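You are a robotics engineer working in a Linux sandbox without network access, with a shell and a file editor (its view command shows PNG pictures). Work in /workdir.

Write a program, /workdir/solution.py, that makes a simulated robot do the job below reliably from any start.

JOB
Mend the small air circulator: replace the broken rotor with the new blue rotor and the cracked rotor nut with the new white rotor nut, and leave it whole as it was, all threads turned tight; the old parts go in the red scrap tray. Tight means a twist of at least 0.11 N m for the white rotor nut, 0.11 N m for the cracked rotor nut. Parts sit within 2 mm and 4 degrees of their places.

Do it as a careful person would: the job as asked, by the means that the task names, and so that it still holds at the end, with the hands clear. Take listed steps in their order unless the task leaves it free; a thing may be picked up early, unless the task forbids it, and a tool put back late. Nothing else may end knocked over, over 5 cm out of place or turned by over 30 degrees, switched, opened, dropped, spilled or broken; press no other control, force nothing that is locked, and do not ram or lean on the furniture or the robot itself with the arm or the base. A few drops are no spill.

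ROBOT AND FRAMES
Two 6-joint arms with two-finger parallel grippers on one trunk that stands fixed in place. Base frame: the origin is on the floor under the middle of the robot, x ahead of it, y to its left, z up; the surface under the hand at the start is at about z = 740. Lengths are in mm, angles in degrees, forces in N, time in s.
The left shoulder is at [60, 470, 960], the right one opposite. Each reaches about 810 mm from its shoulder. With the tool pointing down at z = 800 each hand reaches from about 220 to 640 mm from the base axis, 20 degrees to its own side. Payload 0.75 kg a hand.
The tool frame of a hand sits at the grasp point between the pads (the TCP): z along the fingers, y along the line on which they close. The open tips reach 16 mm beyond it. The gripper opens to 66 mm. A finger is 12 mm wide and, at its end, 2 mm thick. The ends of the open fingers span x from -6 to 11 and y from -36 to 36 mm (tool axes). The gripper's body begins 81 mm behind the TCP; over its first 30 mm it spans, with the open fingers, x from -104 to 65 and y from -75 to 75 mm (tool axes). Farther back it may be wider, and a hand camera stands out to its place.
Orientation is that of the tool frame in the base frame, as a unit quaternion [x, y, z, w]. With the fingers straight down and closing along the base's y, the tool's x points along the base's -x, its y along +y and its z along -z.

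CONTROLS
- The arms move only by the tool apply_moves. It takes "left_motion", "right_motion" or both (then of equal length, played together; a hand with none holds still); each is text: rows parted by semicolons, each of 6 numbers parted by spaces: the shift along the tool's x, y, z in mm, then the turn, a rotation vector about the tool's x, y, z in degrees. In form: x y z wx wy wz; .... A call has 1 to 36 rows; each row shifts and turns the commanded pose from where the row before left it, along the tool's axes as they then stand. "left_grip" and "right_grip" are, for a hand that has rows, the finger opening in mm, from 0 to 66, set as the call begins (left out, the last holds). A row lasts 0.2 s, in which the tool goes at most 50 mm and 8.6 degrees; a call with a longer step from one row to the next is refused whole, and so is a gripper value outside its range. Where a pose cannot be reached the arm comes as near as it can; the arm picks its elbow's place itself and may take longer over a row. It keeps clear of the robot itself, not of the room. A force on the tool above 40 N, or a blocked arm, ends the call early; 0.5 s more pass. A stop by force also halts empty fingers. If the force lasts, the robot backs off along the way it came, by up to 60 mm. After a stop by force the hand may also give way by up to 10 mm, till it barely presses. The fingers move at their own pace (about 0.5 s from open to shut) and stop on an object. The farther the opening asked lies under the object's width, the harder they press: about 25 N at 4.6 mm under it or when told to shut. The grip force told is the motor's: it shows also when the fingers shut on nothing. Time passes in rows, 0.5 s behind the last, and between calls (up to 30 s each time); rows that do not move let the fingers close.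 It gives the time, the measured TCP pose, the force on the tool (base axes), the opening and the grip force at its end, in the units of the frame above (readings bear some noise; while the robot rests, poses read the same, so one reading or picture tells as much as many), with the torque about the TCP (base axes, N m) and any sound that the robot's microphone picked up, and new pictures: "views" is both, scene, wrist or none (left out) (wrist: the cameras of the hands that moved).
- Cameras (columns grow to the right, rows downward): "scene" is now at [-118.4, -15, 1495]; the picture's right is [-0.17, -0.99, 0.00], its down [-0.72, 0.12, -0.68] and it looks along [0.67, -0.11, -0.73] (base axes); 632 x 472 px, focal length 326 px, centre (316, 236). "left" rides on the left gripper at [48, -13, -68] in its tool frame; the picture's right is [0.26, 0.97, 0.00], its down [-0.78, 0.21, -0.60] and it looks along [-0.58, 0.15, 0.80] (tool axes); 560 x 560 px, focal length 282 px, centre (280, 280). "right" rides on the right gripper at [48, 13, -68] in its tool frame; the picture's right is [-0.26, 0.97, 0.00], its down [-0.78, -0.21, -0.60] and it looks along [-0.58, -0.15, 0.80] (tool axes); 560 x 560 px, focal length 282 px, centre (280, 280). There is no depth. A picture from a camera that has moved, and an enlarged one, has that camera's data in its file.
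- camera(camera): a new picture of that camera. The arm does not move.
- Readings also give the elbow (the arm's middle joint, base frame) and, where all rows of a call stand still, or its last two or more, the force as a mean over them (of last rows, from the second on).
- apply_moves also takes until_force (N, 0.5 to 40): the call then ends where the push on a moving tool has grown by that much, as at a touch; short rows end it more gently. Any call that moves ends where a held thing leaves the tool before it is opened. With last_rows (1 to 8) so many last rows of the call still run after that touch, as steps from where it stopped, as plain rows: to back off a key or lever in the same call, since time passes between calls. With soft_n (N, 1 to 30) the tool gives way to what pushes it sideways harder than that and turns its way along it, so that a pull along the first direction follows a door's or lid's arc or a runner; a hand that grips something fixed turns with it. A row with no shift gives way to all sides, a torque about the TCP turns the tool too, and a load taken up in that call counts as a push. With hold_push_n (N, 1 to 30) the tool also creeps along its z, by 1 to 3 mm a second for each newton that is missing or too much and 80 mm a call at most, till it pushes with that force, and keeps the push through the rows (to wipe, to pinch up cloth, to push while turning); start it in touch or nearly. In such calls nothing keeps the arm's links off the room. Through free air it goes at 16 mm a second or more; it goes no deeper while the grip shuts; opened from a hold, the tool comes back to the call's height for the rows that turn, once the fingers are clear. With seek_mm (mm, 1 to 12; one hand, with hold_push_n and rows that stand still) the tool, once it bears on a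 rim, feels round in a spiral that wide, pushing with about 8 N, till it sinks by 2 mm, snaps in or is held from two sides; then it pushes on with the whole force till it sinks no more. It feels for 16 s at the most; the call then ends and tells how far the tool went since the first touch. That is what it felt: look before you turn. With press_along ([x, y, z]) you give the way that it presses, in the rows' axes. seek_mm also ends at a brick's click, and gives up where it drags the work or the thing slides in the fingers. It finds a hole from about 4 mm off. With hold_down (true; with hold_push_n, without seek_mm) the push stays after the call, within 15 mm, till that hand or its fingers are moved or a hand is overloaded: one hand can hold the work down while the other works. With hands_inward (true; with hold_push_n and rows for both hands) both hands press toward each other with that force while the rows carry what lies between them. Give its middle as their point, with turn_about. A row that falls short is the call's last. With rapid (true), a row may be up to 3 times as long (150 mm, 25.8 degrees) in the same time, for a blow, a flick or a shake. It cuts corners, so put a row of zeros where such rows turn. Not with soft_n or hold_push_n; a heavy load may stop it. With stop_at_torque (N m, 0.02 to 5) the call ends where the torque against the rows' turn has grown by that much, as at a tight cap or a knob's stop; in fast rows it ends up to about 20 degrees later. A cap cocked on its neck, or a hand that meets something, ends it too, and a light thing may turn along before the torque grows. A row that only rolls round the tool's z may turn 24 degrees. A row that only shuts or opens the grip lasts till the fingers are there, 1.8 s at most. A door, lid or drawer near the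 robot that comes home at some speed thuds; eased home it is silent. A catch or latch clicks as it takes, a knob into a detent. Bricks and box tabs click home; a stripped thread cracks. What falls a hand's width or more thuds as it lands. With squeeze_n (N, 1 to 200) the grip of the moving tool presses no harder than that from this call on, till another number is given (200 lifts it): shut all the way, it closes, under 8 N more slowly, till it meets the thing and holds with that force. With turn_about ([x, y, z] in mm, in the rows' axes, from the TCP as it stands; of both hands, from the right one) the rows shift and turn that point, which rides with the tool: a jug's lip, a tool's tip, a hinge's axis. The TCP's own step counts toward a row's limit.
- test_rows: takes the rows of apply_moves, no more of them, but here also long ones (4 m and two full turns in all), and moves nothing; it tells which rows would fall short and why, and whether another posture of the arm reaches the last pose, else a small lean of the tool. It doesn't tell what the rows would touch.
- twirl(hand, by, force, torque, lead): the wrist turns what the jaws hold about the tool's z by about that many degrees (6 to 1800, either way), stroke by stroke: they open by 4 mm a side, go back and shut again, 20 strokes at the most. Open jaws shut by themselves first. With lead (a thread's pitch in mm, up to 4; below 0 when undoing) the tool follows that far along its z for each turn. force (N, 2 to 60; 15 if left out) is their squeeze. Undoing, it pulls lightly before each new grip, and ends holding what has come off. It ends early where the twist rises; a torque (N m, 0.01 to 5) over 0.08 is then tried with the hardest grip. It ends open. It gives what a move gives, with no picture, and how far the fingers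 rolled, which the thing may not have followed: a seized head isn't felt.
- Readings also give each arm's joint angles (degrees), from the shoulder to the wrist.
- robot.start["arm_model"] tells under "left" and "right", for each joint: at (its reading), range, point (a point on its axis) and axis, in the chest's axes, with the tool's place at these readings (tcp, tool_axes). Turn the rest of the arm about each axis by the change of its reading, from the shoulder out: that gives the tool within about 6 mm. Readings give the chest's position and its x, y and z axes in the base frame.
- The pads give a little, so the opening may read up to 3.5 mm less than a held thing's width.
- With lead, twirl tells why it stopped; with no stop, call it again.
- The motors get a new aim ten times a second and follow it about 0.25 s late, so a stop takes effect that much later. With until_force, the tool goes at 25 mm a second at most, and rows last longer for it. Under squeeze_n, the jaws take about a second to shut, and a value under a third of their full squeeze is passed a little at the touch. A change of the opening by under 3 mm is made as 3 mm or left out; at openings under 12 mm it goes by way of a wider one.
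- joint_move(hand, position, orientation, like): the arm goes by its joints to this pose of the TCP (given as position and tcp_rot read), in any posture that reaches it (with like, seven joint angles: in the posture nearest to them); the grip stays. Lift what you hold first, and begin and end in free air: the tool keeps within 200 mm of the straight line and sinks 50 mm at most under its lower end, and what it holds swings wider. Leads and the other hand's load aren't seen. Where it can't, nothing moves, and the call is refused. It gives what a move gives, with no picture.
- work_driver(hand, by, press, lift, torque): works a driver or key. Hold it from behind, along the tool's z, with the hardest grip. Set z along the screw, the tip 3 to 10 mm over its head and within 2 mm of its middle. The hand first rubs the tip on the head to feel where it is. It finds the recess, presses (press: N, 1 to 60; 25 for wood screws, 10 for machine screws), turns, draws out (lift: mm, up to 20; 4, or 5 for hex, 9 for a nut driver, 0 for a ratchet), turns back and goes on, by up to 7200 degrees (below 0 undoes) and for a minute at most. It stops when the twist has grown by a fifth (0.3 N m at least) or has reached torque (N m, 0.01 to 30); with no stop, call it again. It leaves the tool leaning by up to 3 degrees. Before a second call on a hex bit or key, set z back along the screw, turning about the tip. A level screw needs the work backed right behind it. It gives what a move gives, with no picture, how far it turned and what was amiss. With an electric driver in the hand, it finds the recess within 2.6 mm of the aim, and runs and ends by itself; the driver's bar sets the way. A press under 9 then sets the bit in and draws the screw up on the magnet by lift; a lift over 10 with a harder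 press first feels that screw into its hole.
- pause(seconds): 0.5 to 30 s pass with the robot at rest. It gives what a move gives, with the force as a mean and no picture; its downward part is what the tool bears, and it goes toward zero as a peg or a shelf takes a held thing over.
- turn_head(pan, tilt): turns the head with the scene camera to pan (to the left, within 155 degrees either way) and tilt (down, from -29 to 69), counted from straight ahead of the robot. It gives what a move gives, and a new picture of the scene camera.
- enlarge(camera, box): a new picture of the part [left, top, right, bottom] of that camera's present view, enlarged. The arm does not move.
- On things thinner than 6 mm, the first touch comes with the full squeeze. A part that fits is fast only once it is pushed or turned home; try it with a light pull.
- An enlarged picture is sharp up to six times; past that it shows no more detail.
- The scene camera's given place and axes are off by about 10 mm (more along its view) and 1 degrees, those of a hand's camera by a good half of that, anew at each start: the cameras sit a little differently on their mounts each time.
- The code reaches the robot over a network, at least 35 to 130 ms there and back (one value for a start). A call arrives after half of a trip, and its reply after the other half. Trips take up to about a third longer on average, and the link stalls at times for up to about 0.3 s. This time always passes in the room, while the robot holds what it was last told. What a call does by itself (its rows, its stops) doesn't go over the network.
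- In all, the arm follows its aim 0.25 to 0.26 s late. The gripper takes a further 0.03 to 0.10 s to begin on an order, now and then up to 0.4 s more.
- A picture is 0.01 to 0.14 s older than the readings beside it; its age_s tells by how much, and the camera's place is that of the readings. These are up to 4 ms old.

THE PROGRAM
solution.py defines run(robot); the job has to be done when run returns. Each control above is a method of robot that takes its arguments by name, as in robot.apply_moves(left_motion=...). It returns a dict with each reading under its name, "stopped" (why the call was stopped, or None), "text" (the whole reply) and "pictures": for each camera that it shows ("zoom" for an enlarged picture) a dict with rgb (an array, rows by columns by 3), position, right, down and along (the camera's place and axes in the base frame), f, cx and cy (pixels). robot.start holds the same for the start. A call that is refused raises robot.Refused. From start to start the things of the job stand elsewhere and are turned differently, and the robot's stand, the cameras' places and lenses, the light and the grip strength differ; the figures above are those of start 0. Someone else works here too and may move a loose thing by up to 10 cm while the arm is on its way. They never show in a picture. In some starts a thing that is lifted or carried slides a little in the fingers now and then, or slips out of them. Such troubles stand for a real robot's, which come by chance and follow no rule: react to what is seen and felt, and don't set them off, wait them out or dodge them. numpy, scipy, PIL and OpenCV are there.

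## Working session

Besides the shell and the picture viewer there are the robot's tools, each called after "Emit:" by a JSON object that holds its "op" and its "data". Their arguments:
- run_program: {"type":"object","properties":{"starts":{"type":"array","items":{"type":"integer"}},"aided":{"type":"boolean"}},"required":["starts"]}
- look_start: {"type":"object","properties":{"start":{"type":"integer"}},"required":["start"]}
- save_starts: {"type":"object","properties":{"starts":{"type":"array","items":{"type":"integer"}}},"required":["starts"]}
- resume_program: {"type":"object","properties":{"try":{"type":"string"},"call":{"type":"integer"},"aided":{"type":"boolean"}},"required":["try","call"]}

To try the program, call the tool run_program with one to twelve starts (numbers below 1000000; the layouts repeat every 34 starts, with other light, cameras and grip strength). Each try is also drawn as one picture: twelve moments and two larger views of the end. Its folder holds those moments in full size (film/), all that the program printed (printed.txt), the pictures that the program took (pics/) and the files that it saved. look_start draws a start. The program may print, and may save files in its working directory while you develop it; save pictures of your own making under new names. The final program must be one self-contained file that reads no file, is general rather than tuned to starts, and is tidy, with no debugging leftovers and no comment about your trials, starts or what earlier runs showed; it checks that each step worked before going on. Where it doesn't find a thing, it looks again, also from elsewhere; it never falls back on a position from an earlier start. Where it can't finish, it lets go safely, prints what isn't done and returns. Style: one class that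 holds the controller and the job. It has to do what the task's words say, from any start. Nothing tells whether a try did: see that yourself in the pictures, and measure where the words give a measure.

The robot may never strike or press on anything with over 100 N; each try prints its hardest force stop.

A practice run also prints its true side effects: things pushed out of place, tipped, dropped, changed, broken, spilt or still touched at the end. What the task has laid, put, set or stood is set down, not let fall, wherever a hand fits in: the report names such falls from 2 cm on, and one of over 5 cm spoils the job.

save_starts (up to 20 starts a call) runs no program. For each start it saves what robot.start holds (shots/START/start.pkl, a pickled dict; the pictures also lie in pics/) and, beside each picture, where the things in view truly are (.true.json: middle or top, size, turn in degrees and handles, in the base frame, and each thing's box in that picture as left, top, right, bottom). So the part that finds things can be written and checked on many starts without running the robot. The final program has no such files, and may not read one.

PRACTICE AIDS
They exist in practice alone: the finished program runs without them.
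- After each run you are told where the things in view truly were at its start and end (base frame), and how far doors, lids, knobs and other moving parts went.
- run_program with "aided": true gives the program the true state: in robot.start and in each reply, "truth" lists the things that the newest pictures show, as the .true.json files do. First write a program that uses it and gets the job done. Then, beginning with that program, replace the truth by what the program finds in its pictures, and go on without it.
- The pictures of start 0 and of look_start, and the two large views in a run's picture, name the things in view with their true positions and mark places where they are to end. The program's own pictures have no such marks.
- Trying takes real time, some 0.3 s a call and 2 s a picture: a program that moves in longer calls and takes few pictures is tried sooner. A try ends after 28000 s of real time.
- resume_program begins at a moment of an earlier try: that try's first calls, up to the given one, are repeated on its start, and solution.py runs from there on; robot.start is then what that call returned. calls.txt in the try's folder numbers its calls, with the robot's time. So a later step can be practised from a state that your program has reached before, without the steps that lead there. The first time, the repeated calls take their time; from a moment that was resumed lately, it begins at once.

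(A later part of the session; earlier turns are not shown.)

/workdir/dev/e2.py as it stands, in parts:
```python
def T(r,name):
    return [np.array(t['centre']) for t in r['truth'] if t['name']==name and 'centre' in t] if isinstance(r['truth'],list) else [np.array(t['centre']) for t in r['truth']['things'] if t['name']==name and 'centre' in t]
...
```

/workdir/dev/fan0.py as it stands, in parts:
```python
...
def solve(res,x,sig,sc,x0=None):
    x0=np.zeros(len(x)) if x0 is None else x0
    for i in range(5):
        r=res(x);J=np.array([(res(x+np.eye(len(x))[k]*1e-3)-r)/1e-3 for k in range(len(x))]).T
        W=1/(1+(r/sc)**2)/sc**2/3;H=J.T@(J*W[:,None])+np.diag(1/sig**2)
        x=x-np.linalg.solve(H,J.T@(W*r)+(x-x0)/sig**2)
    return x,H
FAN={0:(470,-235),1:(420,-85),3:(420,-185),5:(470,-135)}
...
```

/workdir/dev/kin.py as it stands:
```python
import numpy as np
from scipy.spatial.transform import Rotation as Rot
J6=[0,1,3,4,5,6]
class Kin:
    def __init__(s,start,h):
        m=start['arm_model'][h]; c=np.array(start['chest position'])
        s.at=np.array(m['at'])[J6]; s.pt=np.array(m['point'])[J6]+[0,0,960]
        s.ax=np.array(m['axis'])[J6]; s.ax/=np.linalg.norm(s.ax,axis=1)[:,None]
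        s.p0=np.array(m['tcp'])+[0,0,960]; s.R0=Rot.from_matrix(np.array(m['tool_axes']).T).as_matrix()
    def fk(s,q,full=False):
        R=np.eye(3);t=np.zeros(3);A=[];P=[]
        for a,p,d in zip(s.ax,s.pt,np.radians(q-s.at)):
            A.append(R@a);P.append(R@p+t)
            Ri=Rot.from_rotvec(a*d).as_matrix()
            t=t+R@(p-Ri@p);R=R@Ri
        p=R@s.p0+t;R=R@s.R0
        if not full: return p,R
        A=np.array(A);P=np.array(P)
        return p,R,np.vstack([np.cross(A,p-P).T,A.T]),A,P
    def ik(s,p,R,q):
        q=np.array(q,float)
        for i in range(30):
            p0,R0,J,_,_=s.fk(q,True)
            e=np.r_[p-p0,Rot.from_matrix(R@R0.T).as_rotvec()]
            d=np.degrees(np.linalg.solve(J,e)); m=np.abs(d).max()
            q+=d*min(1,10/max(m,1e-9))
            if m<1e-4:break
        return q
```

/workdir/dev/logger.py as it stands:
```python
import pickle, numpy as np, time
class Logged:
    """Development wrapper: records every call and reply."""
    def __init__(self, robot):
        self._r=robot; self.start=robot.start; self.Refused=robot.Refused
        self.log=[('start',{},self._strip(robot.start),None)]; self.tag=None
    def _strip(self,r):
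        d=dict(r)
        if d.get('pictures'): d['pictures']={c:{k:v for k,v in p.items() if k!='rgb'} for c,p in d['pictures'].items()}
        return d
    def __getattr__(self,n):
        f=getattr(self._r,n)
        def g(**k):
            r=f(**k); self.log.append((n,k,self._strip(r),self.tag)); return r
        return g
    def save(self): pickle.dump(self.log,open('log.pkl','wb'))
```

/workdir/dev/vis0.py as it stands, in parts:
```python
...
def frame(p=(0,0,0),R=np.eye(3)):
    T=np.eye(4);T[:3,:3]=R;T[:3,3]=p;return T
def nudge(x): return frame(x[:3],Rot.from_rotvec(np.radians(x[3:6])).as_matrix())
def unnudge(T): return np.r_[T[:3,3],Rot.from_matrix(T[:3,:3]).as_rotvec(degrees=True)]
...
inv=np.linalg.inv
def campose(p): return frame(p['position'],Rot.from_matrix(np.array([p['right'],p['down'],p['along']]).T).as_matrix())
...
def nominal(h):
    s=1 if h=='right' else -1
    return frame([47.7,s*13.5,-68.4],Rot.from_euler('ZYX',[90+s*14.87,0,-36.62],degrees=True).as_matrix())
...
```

View /workdir/pics/m0.png

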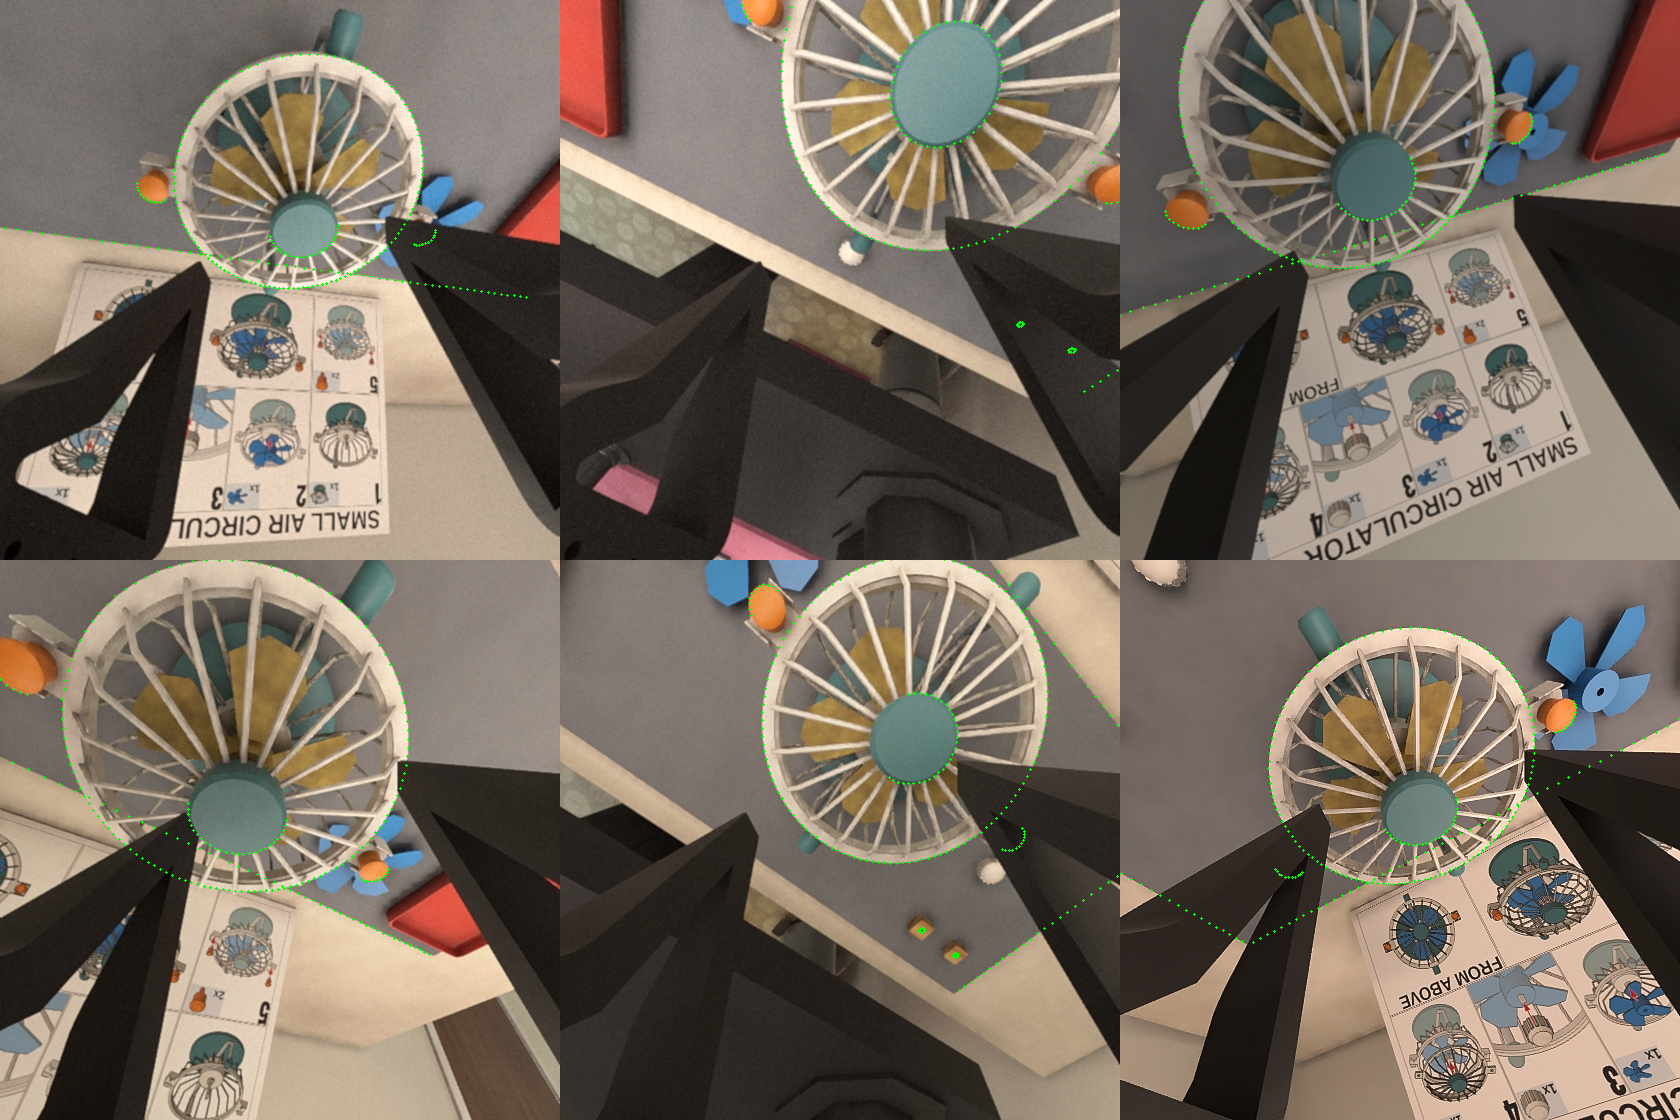

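```bash
cd /workdir; cat > dev/a2.py <<'EOF'
from vis0 import *
from kin import *
from fan0 import FAN
from scipy.optimize import least_squares
g,D=pickle.load(open('dev/fan0.pkl','rb'))
for s in FAN:
    L=pickle.load(open(f'runs/005_start{s}/log.pkl','rb'));K=Kin(L[0][2],'right')
    ds=[d for d in D if d['s']==s and d['q'][1]>.75 and d['q'][0]>100]
    for d in ds:
        r=d['p']['read'];q=np.array(r['right_joint angles'])[J6]
        d['true']=frame([*FAN[s],0])@d['cam0']@nudge(d['x'])
        tool=campose(d['p'])@inv(nominal('right'))
        d['q6']=K.ik(tool[:3,3],tool[:3,:3],q); d['dq']=q-np.array(L[d['p']['call']-1][2]['right_joint angles'])[J6]
        p,R,J,A,P=K.fk(d['q6'],True);d['A']=A;d['P']=P
        # gravity torque shape
        m=[(P[1]+P[2])/2,(P[2]+P[4])/2,P[4]+R[:,2]*90];w=[.8,.9,.9]
        d['tg']=np.array([sum(wi*np.cross(mi-P[j],[0,0,-9.81])@A[j]/1000 for k,(mi,wi) in enumerate(zip(m,w)) if j<=[1,3,5][k]) for j in range(6)])
    def pred(v,d):
        q=d['q6']+v[6:12]+v[12:18]*d['tg']+v[18:24]*np.sign(d['dq'])
        p,R=K.fk(q);return nudge(v[24:30])@frame(p,R)@nudge(np.r_[v[:3],0,0,0])@nominal('right')@nudge(np.r_[0,0,0,v[3:6]])
    for name,sig in [('handeye',[8]*3+[1]*3+[1e-3]*24),('offs',[8]*3+[1]*3+[3]*6+[1e-3]*18),('offs+sag',[8]*3+[1]*3+[3]*6+[1]*6+[1e-3]*12),('+backlash',[8]*3+[1]*3+[3]*6+[1]*12+[1e-3]*6),('+base',[8]*3+[1]*3+[3]*6+[1]*12+[10,10,10,1,1,1])]:
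        sig=np.array(sig)
        def err(v): return np.array([unnudge(inv(pred(v,d))@d['true']) for d in ds])
        f=least_squares(lambda v:np.r_[(err(v)/[.5,.5,.5,.15,.15,.15]).ravel(),v/sig],np.zeros(30),loss='soft_l1')
        print(s,len(ds),name,'rms',np.sqrt((err(f.x)**2).mean(0)))
        if name!='handeye': print('      he',f.x[:6],'off',f.x[6:12],'sag',f.x[12:18],'bl',f.x[18:24],f.x[24:] if name=='+base' else '')
    print('vision sigma',np.median([np.sqrt(np.diag(inv(d['H']))) for d in ds],0))
EOF
python3 dev/a2.py
```

```text
0 25 handeye rms [0.4  0.34 0.33 0.4  0.33 0.27]
0 25 offs rms [0.22 0.23 0.18 0.03 0.07 0.04]
      he [ 6.99 -4.38 -3.03  0.15 -0.14  0.11] off [-0.1  -0.37  0.19  0.54 -0.33  0.88] sag [ 0.  0. -0.  0. -0. -0.] bl [-0.  0. -0. -0. -0. -0.] 
0 25 offs+sag rms [0.22 0.21 0.13 0.04 0.07 0.04]
      he [ 6.99 -4.38 -2.85  0.15 -0.14  0.1 ] off [-0.1  -0.59  0.21  0.54 -0.3   0.88] sag [ 0.    0.03 -0.01  0.16  0.02 -0.  ] bl [-0.  0. -0.  0. -0. -0.] 
0 25 +backlash rms [0.21 0.2  0.14 0.04 0.07 0.04]
      he [ 6.99 -4.38 -2.92  0.15 -0.14  0.1 ] off [-0.1  -0.55  0.23  0.54 -0.31  0.88] sag [-0.    0.02 -0.01  0.15 -0.02 -0.  ] bl [-0.    0.   -0.01 -0.   -0.01 -0.01] 
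0 25 +base rms [0.2  0.19 0.13 0.04 0.06 0.04]
      he [ 6.99 -4.42 -2.52  0.15 -0.13  0.1 ] off [ 0.06 -0.39 -0.36  0.53 -0.37  0.78] sag [-0.    0.01  0.08  0.04 -0.07 -0.  ] bl [-0.    0.    0.    0.   -0.01 -0.  ] [-3.31 -1.5   0.73 -0.11  0.23 -0.28]
vision sigma [0.23 0.2  0.09 0.05 0.07 0.05]
1 22 handeye rms [4.18 3.28 2.16 1.71 2.28 1.83]
1 22 offs rms [0.28 0.39 0.26 0.09 0.09 0.08]
      he [-3.93 -4.33  9.43 -0.49  0.33  0.26] off [-1.66 -0.77  0.61  4.14  0.3  -0.19] sag [ 0.  0. -0.  0. -0. -0.] bl [ 0.  0. -0.  0.  0. -0.] 
1 22 offs+sag rms [0.28 0.26 0.23 0.09 0.09 0.07]
      he [-3.92 -4.35  9.63 -0.49  0.33  0.26] off [-1.66 -1.2   1.22  4.14  0.34 -0.19] sag [-0.    0.05 -0.15  0.03 -0.01 -0.  ] bl [ 0.  0. -0.  0. -0. -0.] 
1 22 +backlash rms [0.26 0.24 0.21 0.09 0.09 0.07]
      he [-3.88 -4.35  9.45 -0.49  0.33  0.26] off [-1.66 -1.15  1.16  4.13  0.31 -0.19] sag [-0.    0.05 -0.14  0.12 -0.03 -0.  ] bl [ 0.01 -0.02 -0.05  0.03 -0.04 -0.03] 
1 22 +base rms [0.17 0.16 0.13 0.05 0.08 0.05]
      he [-3.98 -4.23  9.38 -0.5   0.3   0.31] off [-1.18  0.41 -0.37  4.06  0.1   0.3 ] sag [ 0.   -0.02  0.09 -0.05 -0.11 -0.  ] bl [-0.01  0.01  0.    0.01 -0.01 -0.03] [ 2.8  -3.04  4.44  0.15 -0.14  0.07]
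vision sigma [0.21 0.19 0.08 0.06 0.07 0.05]
3 24 handeye rms [6.68 3.83 3.55 2.16 1.19 0.84]
3 24 offs rms [0.98 0.94 0.71 0.1  0.11 0.1 ]
      he [-1.97 -6.09  4.43  0.4   0.25 -0.04] off [ 0.8  -2.11  2.62  1.07 -4.51 -3.05] sag [-0.  0. -0.  0. -0. -0.] bl [ 0.  0. -0. -0.  0.  0.] 
3 24 offs+sag rms [0.93 0.64 0.3  0.15 0.11 0.09]
      he [-1.94 -6.12  6.05  0.4   0.26 -0.04] off [ 0.79 -3.56  4.17  1.06 -4.31 -3.05] sag [-0.    0.21 -0.42  0.88  0.57 -0.  ] bl [ 0.  0. -0. -0.  0. -0.] 
3 24 +backlash rms [0.95 0.6  0.29 0.14 0.11 0.1 ]
      he [-1.93 -6.14  6.26  0.4   0.25 -0.04] off [ 0.8  -3.53  3.98  1.06 -4.31 -3.05] sag [ 0.    0.2  -0.38  0.54  0.78 -0.  ] bl [ 0.01 -0.   -0.04 -0.04 -0.01 -0.01] 
3 24 +base rms [0.18 0.15 0.13 0.03 0.04 0.04]
      he [-2.03 -6.19  6.99  0.42  0.26 -0.07] off [ 0.56 -0.01 -0.48  0.94 -3.69 -3.93] sag [-0.   -0.01  0.04  0.26  0.02 -0.  ] bl [-0.    0.02  0.    0.   -0.01 -0.02] [-13.17   1.14   4.02   0.16   0.27  -0.72]
vision sigma [0.23 0.19 0.08 0.05 0.07 0.04]
5 24 handeye rms [2.55 2.29 0.94 1.78 2.15 1.5 ]
5 24 offs rms [0.28 0.47 0.52 0.06 0.05 0.04]
      he [ -2.76 -10.82   2.26   0.75   0.65   0.3 ] off [-1.2  -1.08  0.76  3.56 -0.7  -1.77] sag [ 0.  0. -0.  0. -0.  0.] bl [ 0.  0. -0. -0. -0. -0.] 
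5 24 offs+sag rms [0.26 0.34 0.39 0.07 0.05 0.04]
      he [ -2.74 -10.82   3.13   0.76   0.65   0.3 ] off [-1.21 -1.84  0.78  3.55 -0.6  -1.76] sag [-0.    0.09 -0.01  0.54  0.18 -0.  ] bl [ 0. -0. -0. -0. -0. -0.] 
5 24 +backlash rms [0.26 0.29 0.4  0.07 0.05 0.04]
      he [ -2.7  -10.81   3.05   0.76   0.65   0.3 ] off [-1.21 -1.89  0.73  3.55 -0.62 -1.77] sag [-0.    0.09  0.    0.5   0.19 -0.  ] bl [ 0.01 -0.02 -0.04  0.01 -0.03 -0.  ] 
5 24 +base rms [0.15 0.15 0.11 0.03 0.03 0.03]
      he [ -2.7  -10.81   2.58   0.74   0.62   0.32] off [-0.32 -0.53 -0.35  2.92 -0.66 -1.47] sag [ 0.   -0.    0.04 -0.04  0.04 -0.  ] bl [-0.   -0.   -0.01 -0.01 -0.02 -0.01] [-8.75  1.83  5.17  0.21  0.66 -0.68]
vision sigma [0.23 0.19 0.08 0.05 0.08 0.05]
```

```bash
cd /workdir; cat > dev/a3.py <<'EOF'
import pickle,sys
from kin import *
np.set_printoptions(precision=2,suppress=True,linewidth=200)
L=pickle.load(open('runs/004_start0/log.pkl','rb'))
K=Kin(L[0][2],'right'); lag=[];W=[];Js=[]
for i,(n,k,r,tag) in enumerate(L):
    if tag is None or tag[0]!='right': continue
    q=np.array(r['right_joint angles'])[J6]
    p,R,J,A,P=K.fk(q,True);J=J.copy();J[:3]/=1000
    qc=K.ik(tag[1],tag[2],q)
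    qm=K.ik(np.array(r['right_position']),Rot.from_quat(r['right_tcp_rot']).as_matrix(),q)
    lag.append(np.radians(qc-qm));W.append(np.r_[r['right_wrist_force'],r['right_ft_torque']]);Js.append(J)
lag=np.array(lag);W=np.array(W)
for name,f in [('full',lambda J,w:J.T@w),('F only',lambda J,w:J[:3].T@w[:3]),('T only',lambda J,w:J[3:].T@w[3:])]:
    tau=np.array([f(J,w) for J,w in zip(Js,W)])
    for j in range(6):
        A=np.c_[lag[:,j],np.ones(len(lag))];c,*_=np.linalg.lstsq(A,tau[:,j],rcond=None)
        print(name,j,c,'res',np.std(A@c-tau[:,j]).round(3),'of',tau[:,j].std().round(3))
EOF
python3 dev/a3.py
```

```text
full 0 [-21.33   0.02] res 0.207 of 0.225
full 1 [3.95 0.19] res 0.489 of 0.49
full 2 [-152.35   -1.39] res 0.565 of 1.455
full 3 [-5.88 -0.03] res 0.133 of 0.134
full 4 [74.3  -0.05] res 0.789 of 0.834
full 5 [-7.68 -0.01] res 0.029 of 0.064
F only 0 [-31.55   0.01] res 0.207 of 0.246
F only 1 [5.54 0.21] res 0.514 of 0.517
F only 2 [-155.35   -1.42] res 0.574 of 1.484
F only 3 [ 0.08 -0.01] res 0.124 of 0.124
F only 4 [79.05 -0.04] res 0.809 of 0.859
F only 5 [ 0. -0.] res 0.0 of 0.0
T only 0 [10.22  0.01] res 0.048 of 0.064
T only 1 [-1.59 -0.02] res 0.043 of 0.045
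T only 2 [3.   0.03] res 0.037 of 0.045
T only 3 [-5.96 -0.02] res 0.032 of 0.037
T only 4 [-4.74 -0.  ] res 0.042 of 0.046
T only 5 [-7.68 -0.01] res 0.029 of 0.064
```

```bash
cd /workdir; cat > dev/core0.py <<'EOF'
import numpy as np, cv2
from types import SimpleNamespace
from scipy.spatial.transform import Rotation as Rot
np.set_printoptions(precision=2,suppress=True,linewidth=200)
JOINTS=[0,1,3,4,5,6]
inv=np.linalg.inv
norm=np.linalg.norm
def frame(p=(0,0,0),R=np.eye(3)):
    T=np.eye(4);T[:3,:3]=R;T[:3,3]=p;return T
def spin(v): return cv2.Rodrigues(np.radians(np.asarray(v,float)))[0]
def nudge(x): return frame(x[:3],spin(x[3:6]))
def unnudge(T): return np.r_[T[:3,3],Rot.from_matrix(T[:3,:3]).as_rotvec(degrees=True)]
def carry(T,P): return np.asarray(P,float)@T[:3,:3].T+T[:3,3]
DOWN=np.diag([-1.,1,-1])
def aim(p,az,tilt=0,roll=0): return frame(p,spin([0,0,az])@spin([0,-tilt,0])@spin([0,0,roll])@DOWN)
class Core:
    def __init__(s,robot):
        s.robot=robot; s.now=robot.start; s.arms={}
        chest=frame([0,0,round(s.now['chest position'][2])])
        for h in ('left','right'):
            m=s.now['arm_model'][h]; ax=np.array(m['axis'])[JOINTS]
            a=SimpleNamespace(name=h,at=np.array(m['at'])[JOINTS],axes=ax/norm(ax,axis=1)[:,None],points=carry(chest,m['point'])[JOINTS],
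                tool=chest@frame(m['tcp'],Rot.from_matrix(np.array(m['tool_axes']).T).as_matrix()),friction=np.array([.27,.55,.55,.1,.2,.35]),slack=np.zeros(6))
            s.arms[h]=a; a.q=s.joints(a); a.command=a.q+[0,-.85,-.5,0,0,0]
        s.left,s.right=s.arms['left'],s.arms['right']
    def fk(s,a,q,jac=False):
        T=np.eye(4);A=[];P=[]
        for ax,p,d in zip(a.axes,a.points,q-a.at):
            A.append(T[:3,:3]@ax);P.append(carry(T,p));R=spin(ax*d);T=T@frame(p-R@p,R)
        T=T@a.tool
        return (T,np.vstack([np.cross(A,T[:3,3]-P).T,np.transpose(A)])) if jac else T
    def ik(s,a,T,q):
        q=np.array(q,float)
        for i in range(60):
            T0,J=s.fk(a,q,True)
            d=np.degrees(np.linalg.solve(J,np.r_[T[:3,3]-T0[:3,3],Rot.from_matrix(T[:3,:3]@T0[:3,:3].T).as_rotvec()]));m=np.abs(d).max()
            q+=d*min(1,10/max(m,1e-9));q[2]=max(q[2],14)
            if m<1e-3:return q
        return None
    def joints(s,a):
        q=np.array(s.now[a.name+'_joint angles'])[JOINTS]
        f=s.ik(a,frame(s.now[a.name+'_position'],Rot.from_quat(s.now[a.name+'_tcp_rot']).as_matrix()),q)
        return q if f is None or np.abs(f-q).max()>.3 else f
    def call(s,n,**k):
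        r=getattr(s.robot,n)(**k)
        if 'right_position' in r:
            s.now=r
            for a in s.arms.values(): a.q=s.joints(a)
        return r
    def play(s,a,path,**k):
        rows=[];T=s.fk(a,a.command)
        for q in path:
            N=s.fk(a,q);rows.append(' '.join('%.4f'%v for v in unnudge(inv(T)@N)));T=N
            a.slack=np.clip(a.slack+(q-a.command)/a.friction,-1,1);a.command=q
        if 'grip' in k:k[a.name+'_grip']=k.pop('grip')
        return s.call('apply_moves',**{a.name+'_motion':';'.join(rows)},**k)
    def sweep(s,a,q,n=None,**k):
        d=unnudge(inv(s.fk(a,a.command))@s.fk(a,q))
        n=n or int(max(1,np.sqrt(norm(d[:3])/1.5),norm(d[:3])/18,np.abs(q-a.command).max()/3.5)+.5)
        t=np.arange(1,n+1)/n;t=(1-np.cos(np.pi*t))/2;path=[a.command+(q-a.command)*u for u in t]
        for i in range(0,n,36): r=s.play(a,path[i:i+36],**k)
        return r
    def step(s,a,q,dead=0,**k):
        e=q-a.q;e=np.where(np.abs(e)>dead,e,0)
        return s.sweep(a,a.command+e+a.friction*(np.sign(e)-a.slack)*(e!=0),**k)
    def seed(s,a,T):
        p=T[:3,3]-T[:3,2]*200-a.points[1];az=np.degrees(np.arctan2(p[1],p[0]))*a.axes[0][2]
        q=np.array([az,15,0,0,70,0.]);q[2]=80
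        R=s.fk(a,q)[:3,:3].T@T[:3,:3];q[5]=np.degrees(np.arctan2(R[1,0],R[0,0]))*np.sign(a.axes[5]@a.tool[:3,2])
        return s.ik(a,T,q)
def run(robot):
    import sys
    r=Logged(robot); out=sys.stdout; sys.stdout=open('out.txt','w')
    try: main(r)
    finally: r.save(); sys.stdout.close(); sys.stdout=out
EOF
cat > dev/e3.py <<'EOF'
def main(r):
    s=Core(r);a=s.right;rng=np.random.default_rng(0)
    s.step(s.left,s.seed(s.left,aim([330,330,1000],-25)))
    s.step(a,s.seed(a,aim([450,-235,980],30)))
    for k in range(3):
        s.sweep(a,a.command+3,n=6);l1=a.command-a.q
        s.sweep(a,a.command-3,n=6);l2=a.command-a.q
        print('fr',(l1-l2)/2,(l1+l2)/2)
        s.sweep(a,a.command+3*np.array([1,1,-1,-1,1,-1]),n=6);l1=a.command-a.q
        s.sweep(a,a.command-3*np.array([1,1,-1,-1,1,-1]),n=6);l2=a.command-a.q
        print('fr',np.abs(l1-l2)/2,(l1+l2)/2)
    for j in range(6):
        for sg in (1,-1):
            o=[];q0=a.q.copy()
            for i in range(16):
                s.sweep(a,a.command+np.eye(6)[j]*sg*[.06,.1,.1,.06,.06,.1][j],n=1);o.append((a.q-q0)[j])
            print(j,np.array(o))
    for i in range(8):
        T=aim(np.array([450,-235,960])+rng.uniform(-20,20,3),30,rng.uniform(0,20),rng.uniform(-20,20));q=s.seed(a,T)
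        for k in range(5):
            s.step(a,q,dead=np.array([.02,.02,.03,.05,.05,.15]));print(i,k,unnudge(inv(T)@s.fk(a,a.q)),a.q-q)
    for a,p,az in ((s.right,[330,-330,800],0),(s.left,[400,100,830],-30)):
        f=np.array(r.start['truth'][0]['centre'])
        fan=[t['centre'] for t in r.start['truth'] if t['name']=='small fan body'][0]
        p=[fan[0]-110,fan[1]-120,900] if a is s.right else [fan[0]-110,fan[1]+250,900]
        s.step(a,s.seed(a,aim(p,az,0,-70 if a is s.right else 70)))
        for g in (66,56,46,36,26,16):
            s.play(a,[a.command]*3,grip=g,views='wrist')
            if g in (66,26): r.enlarge(camera=a.name,box=[150,130,430,410])
        s.play(a,[a.command]*3,grip=66)
EOF
cat dev/logger.py dev/core0.py dev/e3.py > solution.py
```

```text
(no output)
```

Emit:
{"op": "run_program", "data": {"starts": [0,3], "aided": true}}

```text
start 0: the program ran to its end; ended at 269 s after 266 calls; force stops 0; side effects: none; picture: runs/006_start0/film.png
truly, at the start (base frame, mm): blue rotor middle [520.0, -61.0, 763.0], turned -90.0 degrees; front guard middle [470.0, -235.0, 864.0], turned -90.0 degrees; white rotor nut middle [326.0, -233.0, 758.0], turned 18.0 degrees; guard pin middle [470.0, -143.0, 854.0], turned -90.0 degrees; guard pin middle [470.0, -327.0, 854.0], turned -90.0 degrees; broken rotor middle [463.0, -238.0, 835.0], turned -90.0 degrees; cracked rotor nut middle [470.0, -235.0, 858.0], turned -90.0 degrees; red scrap tray top [450.0, 119.0, 753.0], turned -90.0 degrees; small fan body middle [470.0, -235.0, 804.0], turned -90.0 degrees; red scrap tray middle [450.0, 119.0, 760.0], turned -90.0 degrees; fan parts board middle [450.0, -170.0, 750.0], turned -90.0 degrees
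truly, at the end (base frame, mm): blue rotor middle [520.0, -61.0, 763.0], turned -90.0 degrees; front guard middle [470.0, -235.0, 864.0], turned -90.0 degrees; white rotor nut middle [326.0, -233.0, 758.0], turned 18.0 degrees; guard pin middle [470.0, -143.0, 854.0], turned -90.0 degrees; guard pin middle [470.0, -327.0, 854.0], turned -90.0 degrees; broken rotor middle [463.0, -238.0, 835.0], turned -90.0 degrees; red scrap tray top [450.0, 119.0, 753.0], turned -90.0 degrees; red scrap tray middle [450.0, 119.0, 760.0], turned -90.0 degrees; small fan body middle [470.0, -235.0, 804.0], turned -90.0 degrees; fan parts board middle [450.0, -170.0, 750.0], turned -90.0 degrees; small air circulator leaflet middle [754.0, -249.0, 873.0], turned -91.0 degrees

start 3: the program ran to its end; ended at 249 s after 266 calls; force stops 0; side effects: none; picture: runs/006_start3/film.png
truly, at the start (base frame, mm): blue rotor middle [470.0, -11.0, 763.0], turned -90.0 degrees; front guard middle [420.0, -185.0, 864.0], turned -90.0 degrees; white rotor nut middle [393.0, -373.0, 758.0], turned -152.0 degrees; guard pin middle [420.0, -93.0, 854.0], turned -90.0 degrees; guard pin middle [420.0, -277.0, 854.0], turned -90.0 degrees; broken rotor middle [413.0, -188.0, 835.0], turned -90.0 degrees; cracked rotor nut middle [420.0, -185.0, 858.0], turned -90.0 degrees; red scrap tray top [400.0, 169.0, 753.0], turned -90.0 degrees; red scrap tray middle [400.0, 169.0, 760.0], turned -90.0 degrees; fan parts board middle [400.0, -120.0, 750.0], turned -90.0 degrees; small fan body middle [420.0, -185.0, 804.0], turned -90.0 degrees
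truly, at the end (base frame, mm): blue rotor middle [470.0, -11.0, 763.0], turned -90.0 degrees; front guard middle [420.0, -185.0, 864.0], turned -90.0 degrees; white rotor nut middle [393.0, -373.0, 758.0], turned -152.0 degrees; guard pin middle [420.0, -277.0, 854.0], turned -90.0 degrees; broken rotor middle [413.0, -188.0, 835.0], turned -90.0 degrees; red scrap tray top [400.0, 169.0, 753.0], turned -90.0 degrees; red scrap tray middle [400.0, 169.0, 760.0], turned -90.0 degrees; small fan body middle [420.0, -185.0, 804.0], turned -90.0 degrees; fan parts board middle [400.0, -120.0, 750.0], turned -90.0 degrees; small air circulator leaflet middle [711.0, -205.0, 873.0], turned -84.0 degrees
```

```bash
cd /workdir; head -38 runs/006_start0/out.txt; head -38 runs/006_start3/out.txt
```

```text
fr [0.31 0.61 0.6  0.03 0.13 0.36] [-0.05 -1.35 -0.59  0.04  0.03  0.03]
fr [0.36 0.62 0.33 0.22 0.01 0.32] [-0.09 -1.42 -0.51  0.08 -0.02 -0.17]
fr [0.18 0.67 0.53 0.2  0.16 0.2 ] [ 0.07 -1.4  -0.49  0.07 -0.09 -0.08]
fr [0.29 0.65 0.37 0.13 0.07 0.27] [-0.04 -1.47 -0.33  0.06 -0.21 -0.12]
fr [0.25 0.75 0.48 0.1  0.21 0.18] [-0.07 -1.4  -0.54  0.19 -0.02 -0.12]
fr [0.25 0.75 0.6  0.1  0.18 0.47] [ 0.04 -1.47 -0.35 -0.05 -0.16 -0.14]
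0 [0.02 0.02 0.02 0.03 0.06 0.06 0.06 0.06 0.06 0.15 0.24 0.32 0.44 0.5  0.5  0.55]
0 [ 0.    0.    0.    0.    0.    0.    0.    0.    0.   -0.04 -0.18 -0.18 -0.26 -0.26 -0.41 -0.43]
1 [-0.02 -0.07 -0.07 -0.04 -0.06 -0.02 -0.07 -0.09 -0.1  -0.12 -0.07 -0.05  0.16  0.13  0.08  0.16]
1 [ 0.06 -0.09 -0.11 -0.01 -0.01  0.02  0.02 -0.03 -0.05 -0.02  0.03  0.03 -0.02  0.05 -0.03 -0.01]
2 [0.   0.03 0.02 0.33 0.21 0.26 0.26 0.39 0.39 0.49 0.49 0.45 0.6  0.8  1.22 1.23]
2 [ 0.03  0.16  0.2  -0.14 -0.12 -0.14 -0.21 -0.14 -0.21 -0.6  -0.69 -0.69 -0.62 -0.81 -1.3  -1.26]
3 [ 0.   -0.    0.14  0.14  0.14  0.14  0.14  0.14  0.52  0.52  0.52  0.52  0.52  0.52  0.86  0.86]
3 [-0.   -0.   -0.   -0.   -0.09 -0.09 -0.09 -0.09 -0.43 -0.43 -0.43 -0.43 -0.43 -0.43 -0.43 -0.43]
4 [0.01 0.26 0.26 0.26 0.26 0.26 0.26 0.26 0.78 0.77 0.77 0.77 0.77 0.77 0.65 0.8 ]
4 [ 0.02  0.31  0.32  0.32  0.41  0.41  0.07  0.07  0.07  0.07  0.07 -0.67 -0.5  -0.5  -0.5  -0.5 ]
5 [0.   0.03 0.03 0.14 0.14 0.14 0.49 0.49 0.49 0.49 0.49 0.99 1.11 1.11 1.11 1.11]
5 [ 0.    0.    0.    0.    0.    0.   -0.04 -0.03 -0.03 -0.03 -0.27 -0.27 -0.27 -0.27 -0.27 -0.27]
0 0 [ 4.01  2.73  4.11 -0.28  0.86 -0.39] [ 0.19 -0.04  0.89  0.09  0.05 -0.23]
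0 1 [-0.96 -0.32 -1.46 -0.08 -0.29 -0.28] [-0.08 -0.06 -0.19  0.15 -0.02 -0.4 ]
0 2 [1.49 0.28 2.43 0.08 0.26 0.23] [ 0.05 -0.01  0.49 -0.14 -0.25  0.31]
0 3 [ 0.07  0.48 -0.76  0.03  0.36 -0.18] [ 0.11  0.16 -0.4  -0.12  0.59 -0.04]
0 4 [-0.32 -0.42  0.94 -0.12 -0.19 -0.03] [-0.11  0.02  0.15  0.16 -0.33 -0.18]
1 0 [ 0.02  0.62  0.35 -0.13  0.09 -0.1 ] [ 0.03  0.07 -0.04  0.1   0.1  -0.11]
1 1 [ 0.56 -0.8  -0.18  0.    0.03 -0.32] [-0.12 -0.05  0.04  0.01  0.04 -0.44]
1 2 [-0.91 -0.15 -1.37  0.09 -0.32  0.25] [ 0.01 -0.15 -0.03  0.   -0.15  0.26]
1 3 [ 1.55  0.39 -0.02 -0.09  0.35  0.14] [-0.   -0.06  0.1  -0.02  0.33  0.14]
1 4 [-1.63 -0.09 -0.94  0.28 -0.24 -0.03] [ 0.14  0.02 -0.23 -0.24 -0.1   0.21]
2 0 [ 0.45 -0.03 -0.61 -0.02 -0.28  0.03] [-0.04 -0.29  0.34  0.07 -0.31 -0.02]
2 1 [-0.61  0.01  0.   -0.06  0.19  0.29] [ 0.01  0.26 -0.4   0.02  0.34  0.29]
2 2 [-0.53  0.57  1.7   0.08  0.12 -0.08] [ 0.13  0.21 -0.   -0.11 -0.11  0.07]
2 3 [ 1.7   0.2   1.08 -0.46  0.29 -0.07] [-0.19 -0.04  0.27  0.4   0.15 -0.33]
2 4 [-2.31 -0.32 -2.98  0.28 -0.42 -0.08] [ 0.1   0.04 -0.64 -0.2   0.14  0.06]
3 0 [ 1.69 -0.92  2.89  0.27  0.31  0.02] [ 0.01  0.08  0.46 -0.24 -0.2   0.12]
3 1 [ 0.58  0.81 -1.61 -0.34 -0.07  0.19] [-0.04 -0.26  0.09  0.35  0.06  0.03]
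3 2 [-1.35  0.17 -1.61 -0.21 -0.63  0.04] [-0.06 -0.27  0.1   0.15 -0.48 -0.07]
3 3 [ 0.66 -0.73  0.29  0.49  0.36  0.01] [ 0.12  0.15 -0.18 -0.48  0.45  0.29]
3 4 [-0.39 -0.34  1.91 -0.12 -0.01  0.18] [-0.11  0.17  0.11  0.13 -0.31  0.03]
fr [0.13 0.73 0.48 0.05 0.09 0.29] [ 0.15 -1.44 -0.42 -0.18  0.    0.16]
fr [0.29 0.71 0.46 0.13 0.15 0.17] [ 0.13 -1.4  -0.62 -0.13  0.06  0.2 ]
fr [0.26 0.92 0.28 0.33 0.17 0.37] [ 0.04 -1.56 -0.45  0.02  0.03  0.01]
fr [0.21 0.64 0.42 0.1  0.1  0.55] [ 0.17 -1.45 -0.54 -0.1  -0.05  0.17]
fr [ 0.19  0.84  0.31  0.15 -0.09  0.22] [ 0.04 -1.35 -0.65  0.09  0.12 -0.22]
fr [0.33 0.83 0.69 0.17 0.32 0.37] [ 0.11 -1.61 -0.38 -0.02 -0.19  0.15]
0 [0.   0.02 0.03 0.03 0.03 0.02 0.02 0.01 0.01 0.09 0.11 0.16 0.19 0.19 0.23 0.28]
0 [ 0.05  0.05  0.05  0.05  0.02  0.02  0.02  0.02  0.02 -0.01 -0.07 -0.07 -0.15 -0.15 -0.19 -0.41]
1 [0.09 0.1  0.   0.09 0.08 0.02 0.08 0.06 0.05 0.04 0.04 0.   0.12 0.15 0.15 0.68]
1 [ 0.04  0.01 -0.01 -0.    0.01  0.02 -0.03 -0.02  0.02  0.02  0.03  0.06  0.06 -0.02 -0.13 -0.07]
2 [ 0.   -0.15 -0.07 -0.11 -0.12  0.09  0.23  0.34  0.29  0.42  0.45  0.68  0.85  0.91  0.89  0.92]
2 [ 0.   -0.03 -0.06  0.06  0.09 -0.05 -0.36 -0.25 -0.25 -0.25 -0.29 -0.29 -0.29 -0.41 -0.55 -0.65]
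3 [-0.03 -0.03 -0.03  0.16  0.13  0.13  0.13  0.52  0.57  0.57  0.57  0.72  0.86  0.86  0.86  0.86]
3 [ 0.   -0.   -0.   -0.    0.    0.    0.    0.   -0.51 -0.4  -0.4  -0.46 -0.46 -0.49 -0.49 -0.49]
4 [ 0.   -0.    0.25  0.25  0.25  0.46  0.34  0.34  0.54  0.53  0.53  0.53  0.53  0.53  0.53  1.14]
4 [ 0.13 -0.42 -0.45 -0.45 -0.15 -0.15 -0.15  0.06 -0.38 -0.38 -0.38 -0.57 -0.56 -0.56 -0.56 -0.56]
5 [0.   0.   0.   0.03 0.22 0.22 0.22 0.22 0.22 0.98 0.98 0.98 0.98 0.98 0.98 1.01]
5 [ 0.25  0.25  0.25  0.25  0.25  0.29  0.05  0.05  0.05  0.05  0.05  0.05 -0.56 -0.56 -0.56 -0.56]
0 0 [ 3.6   4.51  4.91 -0.24  0.75 -0.39] [ 0.43 -0.07  1.09  0.07 -0.24  0.02]
0 1 [-0.45  0.29 -3.06 -0.2   0.03 -0.18] [-0.04 -0.04 -0.55  0.2   0.65 -0.26]
0 2 [-0.15  0.28  0.94 -0.12 -0.19  0.08] [-0.03 -0.04  0.25  0.16 -0.37  0.  ]
0 3 [-0.07 -1.   -0.26  0.12  0.15  0.08] [-0.06  0.12 -0.24 -0.15  0.24  0.06]
0 4 [-1.02 -0.25 -0.15  0.05  0.    0.23] [ 0.02  0.19 -0.32 -0.05  0.13  0.26]
1 0 [ 2.41  0.54  2.36 -0.1   0.61 -0.07] [ 0.01  0.13  0.28 -0.09  0.2  -0.02]
1 1 [-1.58  0.04 -2.59  0.19 -0.65 -0.16] [ 0.06 -0.35  0.06 -0.01 -0.39 -0.09]
1 2 [ 0.74 -0.73 -0.32 -0.19  0.2  -0.31] [-0.18  0.04 -0.13  0.17  0.34 -0.56]
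1 3 [-0.75  0.03  0.73  0.15 -0.17  0.24] [ 0.08  0.05  0.06 -0.12 -0.32  0.36]
1 4 [ 0.34  0.41  0.1  -0.1   0.1   0.15] [0.01 0.   0.01 0.08 0.11 0.13]
2 0 [-0.11  0.03 -0.5   0.05 -0.13 -0.08] [ 0.02 -0.09  0.05 -0.03 -0.09 -0.05]
2 1 [-0.25  0.04 -0.5   0.09 -0.24  0.03] [ 0.03 -0.14  0.13 -0.05 -0.23  0.07]
2 2 [ 0.43  0.33  0.99 -0.14  0.41 -0.07] [ 0.01  0.23 -0.17  0.06  0.36 -0.08]
2 3 [-0.18 -0.17  2.   -0.02  0.08  0.03] [-0.02  0.17  0.12  0.01 -0.21  0.01]
2 4 [ 0.22 -0.86 -0.3   0.23  0.05 -0.08] [-0.01 -0.02 -0.03 -0.24  0.06 -0.04]
3 0 [ 1.18 -0.23  0.14 -0.21 -0.16  0.04] [-0.1  -0.32  0.54  0.21 -0.4  -0.13]
3 1 [ 0.78  1.79 -1.42 -0.13 -0.02  0.04] [ 0.19 -0.21  0.05  0.11  0.13  0.19]
3 2 [-1.89 -0.1  -1.65  0.18 -0.41 -0.45] [ 0.06 -0.01 -0.31 -0.25 -0.06 -0.31]
3 3 [ 1.97 -1.35  1.25  0.05  0.74  0.06] [-0.17  0.16 -0.01  0.06  0.58 -0.12]
3 4 [ 0.13 -0.29  1.75 -0.17  0.21  0.29] [-0.13  0.2   0.03  0.21 -0.05  0.1 ]
```

```bash
cd /workdir; cat > dev/e4.py <<'EOF'
def main(r):
    s=Core(r);a=s.right;rng=np.random.default_rng(0)
    s.step(s.left,s.seed(s.left,aim([330,330,1000],-25)))
    s.step(a,s.seed(a,aim([450,-235,980],30)))
    def jm(q):
        T=s.fk(a,q);a.slack=np.clip(a.slack+(q-a.command)/a.friction,-1,1);a.command=q
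        return s.call('joint_move',hand='right',position=T[:3,3].tolist(),orientation=Rot.from_matrix(T[:3,:3]).as_quat().tolist())
    for mode in ('kick2','kick6','jm','plain'):
      for j in (4,3,2,1):
        for sg in (1,-1):
            s.sweep(a,a.command+np.eye(6)[j]*sg*2,n=3)
            o=[];q0=a.q.copy();t0=s.now['t'];P=[]
            for i in range(12):
                q=a.command+np.eye(6)[j]*sg*.08
                if mode=='jm': jm(q)
                elif mode=='plain': s.play(a,[q]*4)
                else: s.play(a,[q+np.eye(6)[5]*(-1)**i*int(mode[4])])
                o.append(a.q-q0)
            o=np.array(o);print(mode,j,o[:,j],'others',np.abs(np.delete(o,[j,5],1)).max(0),round((s.now['t']-t0)/12,2))
EOF
cat dev/logger.py dev/core0.py dev/e4.py > solution.py
```

```text
(no output)
```

Emit:
{"op": "run_program", "data": {"starts": [0]}}

```text
start 0: the program ran to its end; ended at 425 s after 418 calls; force stops 0; side effects: none; picture: runs/007_start0/film.png
truly, at the start (base frame, mm): blue rotor middle [520.0, -61.0, 763.0], turned -90.0 degrees; front guard middle [470.0, -235.0, 864.0], turned -90.0 degrees; white rotor nut middle [326.0, -233.0, 758.0], turned 18.0 degrees; guard pin middle [470.0, -143.0, 854.0], turned -90.0 degrees; guard pin middle [470.0, -327.0, 854.0], turned -90.0 degrees; broken rotor middle [463.0, -238.0, 835.0], turned -90.0 degrees; cracked rotor nut middle [470.0, -235.0, 858.0], turned -90.0 degrees; red scrap tray top [450.0, 119.0, 753.0], turned -90.0 degrees; small fan body middle [470.0, -235.0, 804.0], turned -90.0 degrees; red scrap tray middle [450.0, 119.0, 760.0], turned -90.0 degrees; fan parts board middle [450.0, -170.0, 750.0], turned -90.0 degrees
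truly, at the end (base frame, mm): blue rotor middle [520.0, -61.0, 763.0], turned -90.0 degrees; front guard middle [470.0, -235.0, 864.0], turned -90.0 degrees; white rotor nut middle [326.0, -233.0, 758.0], turned 18.0 degrees; guard pin middle [470.0, -143.0, 854.0], turned -90.0 degrees; guard pin middle [470.0, -327.0, 854.0], turned -90.0 degrees; broken rotor middle [463.0, -238.0, 835.0], turned -90.0 degrees; red scrap tray top [450.0, 119.0, 753.0], turned -90.0 degrees; small fan body middle [470.0, -235.0, 804.0], turned -90.0 degrees; fan parts board middle [450.0, -170.0, 750.0], turned -90.0 degrees; small air circulator leaflet middle [754.0, -249.0, 873.0], turned -91.0 degrees; red scrap tray middle [450.0, 119.0, 760.0], turned -90.0 degrees
```

```bash
cd /workdir; cat runs/007_start0/out.txt
```

```text
kick2 4 [0.12 0.16 0.13 0.13 0.56 0.57 0.59 0.58 0.62 1.01 0.97 0.95] others [0.06 0.16 0.22 0.17] 0.85
kick2 4 [-0.12 -0.13 -0.12 -0.13 -0.12 -0.64 -0.89 -0.94 -0.84 -0.8  -0.93 -0.89] others [0.08 0.07 0.14 0.37] 0.83
kick2 3 [0.   0.03 0.41 0.52 0.46 0.64 0.71 0.72 1.04 1.   1.   0.97] others [0.05 0.05 0.08 0.49] 0.83
kick2 3 [-0.48 -0.48 -0.43 -0.52 -0.62 -0.78 -0.67 -0.81 -0.81 -1.08 -1.08 -1.  ] others [0.08 0.07 0.05 0.39] 0.82
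kick2 2 [0.21 0.23 0.13 0.17 0.42 0.65 0.64 0.64 0.77 0.78 0.9  0.9 ] others [0.06 0.08 0.1  0.3 ] 0.85
kick2 2 [-0.08 -0.11 -0.3  -0.47 -0.58 -0.67 -0.5  -0.61 -0.83 -0.85 -1.   -1.07] others [0.1  0.13 0.39 0.27] 0.83
kick2 1 [0.25 0.38 0.75 0.68 0.7  0.7  0.81 0.74 0.97 0.93 1.02 1.32] others [0.07 0.28 0.45 0.81] 0.84
kick2 1 [-0.11 -0.32 -0.28 -0.4  -0.48 -0.46 -0.5  -0.67 -0.64 -0.73 -0.78 -1.15] others [0.07 0.18 0.15 0.55] 0.83
kick6 4 [0.11 0.08 0.42 0.57 0.47 0.47 1.02 0.8  1.14 0.95 1.17 0.79] others [0.03 0.24 0.18 0.35] 0.86
kick6 4 [-0.64 -0.79 -0.75 -0.74 -0.85 -1.03 -1.27 -1.08 -1.38 -1.46 -1.22 -1.28] others [0.11 0.07 0.18 0.42] 0.83
kick6 3 [0.4  0.43 0.48 0.57 0.54 0.51 0.69 0.66 0.73 0.83 0.8  1.11] others [0.04 0.11 0.5  0.74] 0.84
kick6 3 [-0.25 -0.28 -0.36 -0.54 -0.48 -0.61 -0.77 -0.57 -0.77 -0.91 -1.03 -1.05] others [0.04 0.08 0.14 0.38] 0.84
kick6 2 [0.03 0.02 0.04 0.21 0.22 0.31 0.63 0.67 0.88 0.83 0.92 0.83] others [0.07 0.03 0.32 0.32] 0.85
kick6 2 [-0.05  0.12  0.08 -0.05 -0.12 -0.13 -0.14 -0.45 -0.45 -0.4  -0.55 -0.71] others [0.04 0.07 0.24 0.6 ] 0.89
kick6 1 [0.32 0.38 0.33 0.45 0.45 0.53 0.72 0.76 1.01 1.08 1.01 0.99] others [0.04 0.14 0.3  0.44] 0.82
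kick6 1 [-0.22 -0.44 -0.36 -0.35 -0.53 -0.56 -0.64 -0.67 -0.72 -0.79 -0.95 -1.09] others [0.08 0.23 0.21 0.36] 0.86
jm 4 [ 0.19 -0.07 -0.01 -0.01  0.55  0.55  0.55  0.55  0.55  0.55  0.55  0.62] others [0.04 0.44 0.16 0.13] 0.83
jm 4 [-0.01 -0.15 -0.15 -0.15 -0.15 -0.15 -0.63 -0.62 -0.62 -0.62 -0.62 -0.62] others [0.02 0.1  0.17 0.19] 0.82
jm 3 [0.   0.   0.   0.   0.46 0.46 0.91 0.91 0.91 0.91 0.91 0.91] others [0.03 0.11 0.24 0.36] 0.83
jm 3 [ 0.    0.    0.   -0.48 -0.37 -0.37 -0.37 -0.37 -0.53 -0.59 -0.59 -0.59] others [0.04 0.09 0.17 0.32] 0.82
jm 2 [0.21 0.21 0.19 0.38 0.45 0.7  0.63 0.66 0.98 0.98 1.02 1.02] others [0.03 0.07 0.08 0.17] 0.83
jm 2 [-0.03 -0.27 -0.5  -0.53 -0.53 -0.47 -0.49 -0.49 -0.7  -0.73 -0.85 -1.13] others [0.05 0.09 0.17 0.42] 0.82
jm 1 [0.15 0.18 0.39 0.43 0.43 0.52 0.59 0.6  0.87 0.92 0.94 1.01] others [0.03 0.13 0.06 0.15] 0.81
jm 1 [-0.05 -0.06 -0.16 -0.22 -0.44 -0.42 -0.44 -0.5  -0.6  -0.7  -0.77 -0.78] others [0.02 0.1  0.1  0.38] 0.82
plain 4 [0.01 0.06 0.78 0.78 0.78 0.78 0.78 0.78 0.51 1.01 1.01 1.01] others [0.07 0.15 0.06 0.06] 1.42
plain 4 [ 0.    0.   -0.52 -0.52 -0.54 -0.52 -0.67 -0.67 -0.69 -0.69 -1.36 -1.39] others [0.03 0.07 0.13 0.1 ] 1.42
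plain 3 [0.   0.46 0.46 0.46 0.78 0.78 0.78 0.78 0.81 0.81 0.81 0.81] others [0.04 0.08 0.11 0.5 ] 1.42
plain 3 [-0.11 -0.11 -0.11 -0.11 -0.24 -0.24 -0.72 -0.72 -0.72 -0.72 -0.72 -0.72] others [0.01 0.08 0.08 0.45] 1.43
plain 2 [-0.01 -0.01  0.37  0.37  0.28  0.28  0.36  0.79  0.75  0.75  0.75  1.13] others [0.06 0.07 0.08 0.22] 1.42
plain 2 [-0.13 -0.51 -0.51 -0.66 -0.66 -0.66 -0.66 -0.72 -0.73 -1.08 -1.09 -1.09] others [0.08 0.1  0.17 0.3 ] 1.43
plain 1 [-0.01  0.16  0.16  0.44  0.42  0.42  0.49  0.49  0.86  0.86  0.87  0.83] others [0.07 0.19 0.08 0.33] 1.43
plain 1 [-0.38 -0.38 -0.52 -0.54 -0.54 -0.52 -0.52 -0.91 -0.99 -0.99 -1.02 -0.97] others [0.07 0.15 0.19 0.5 ] 1.42
```

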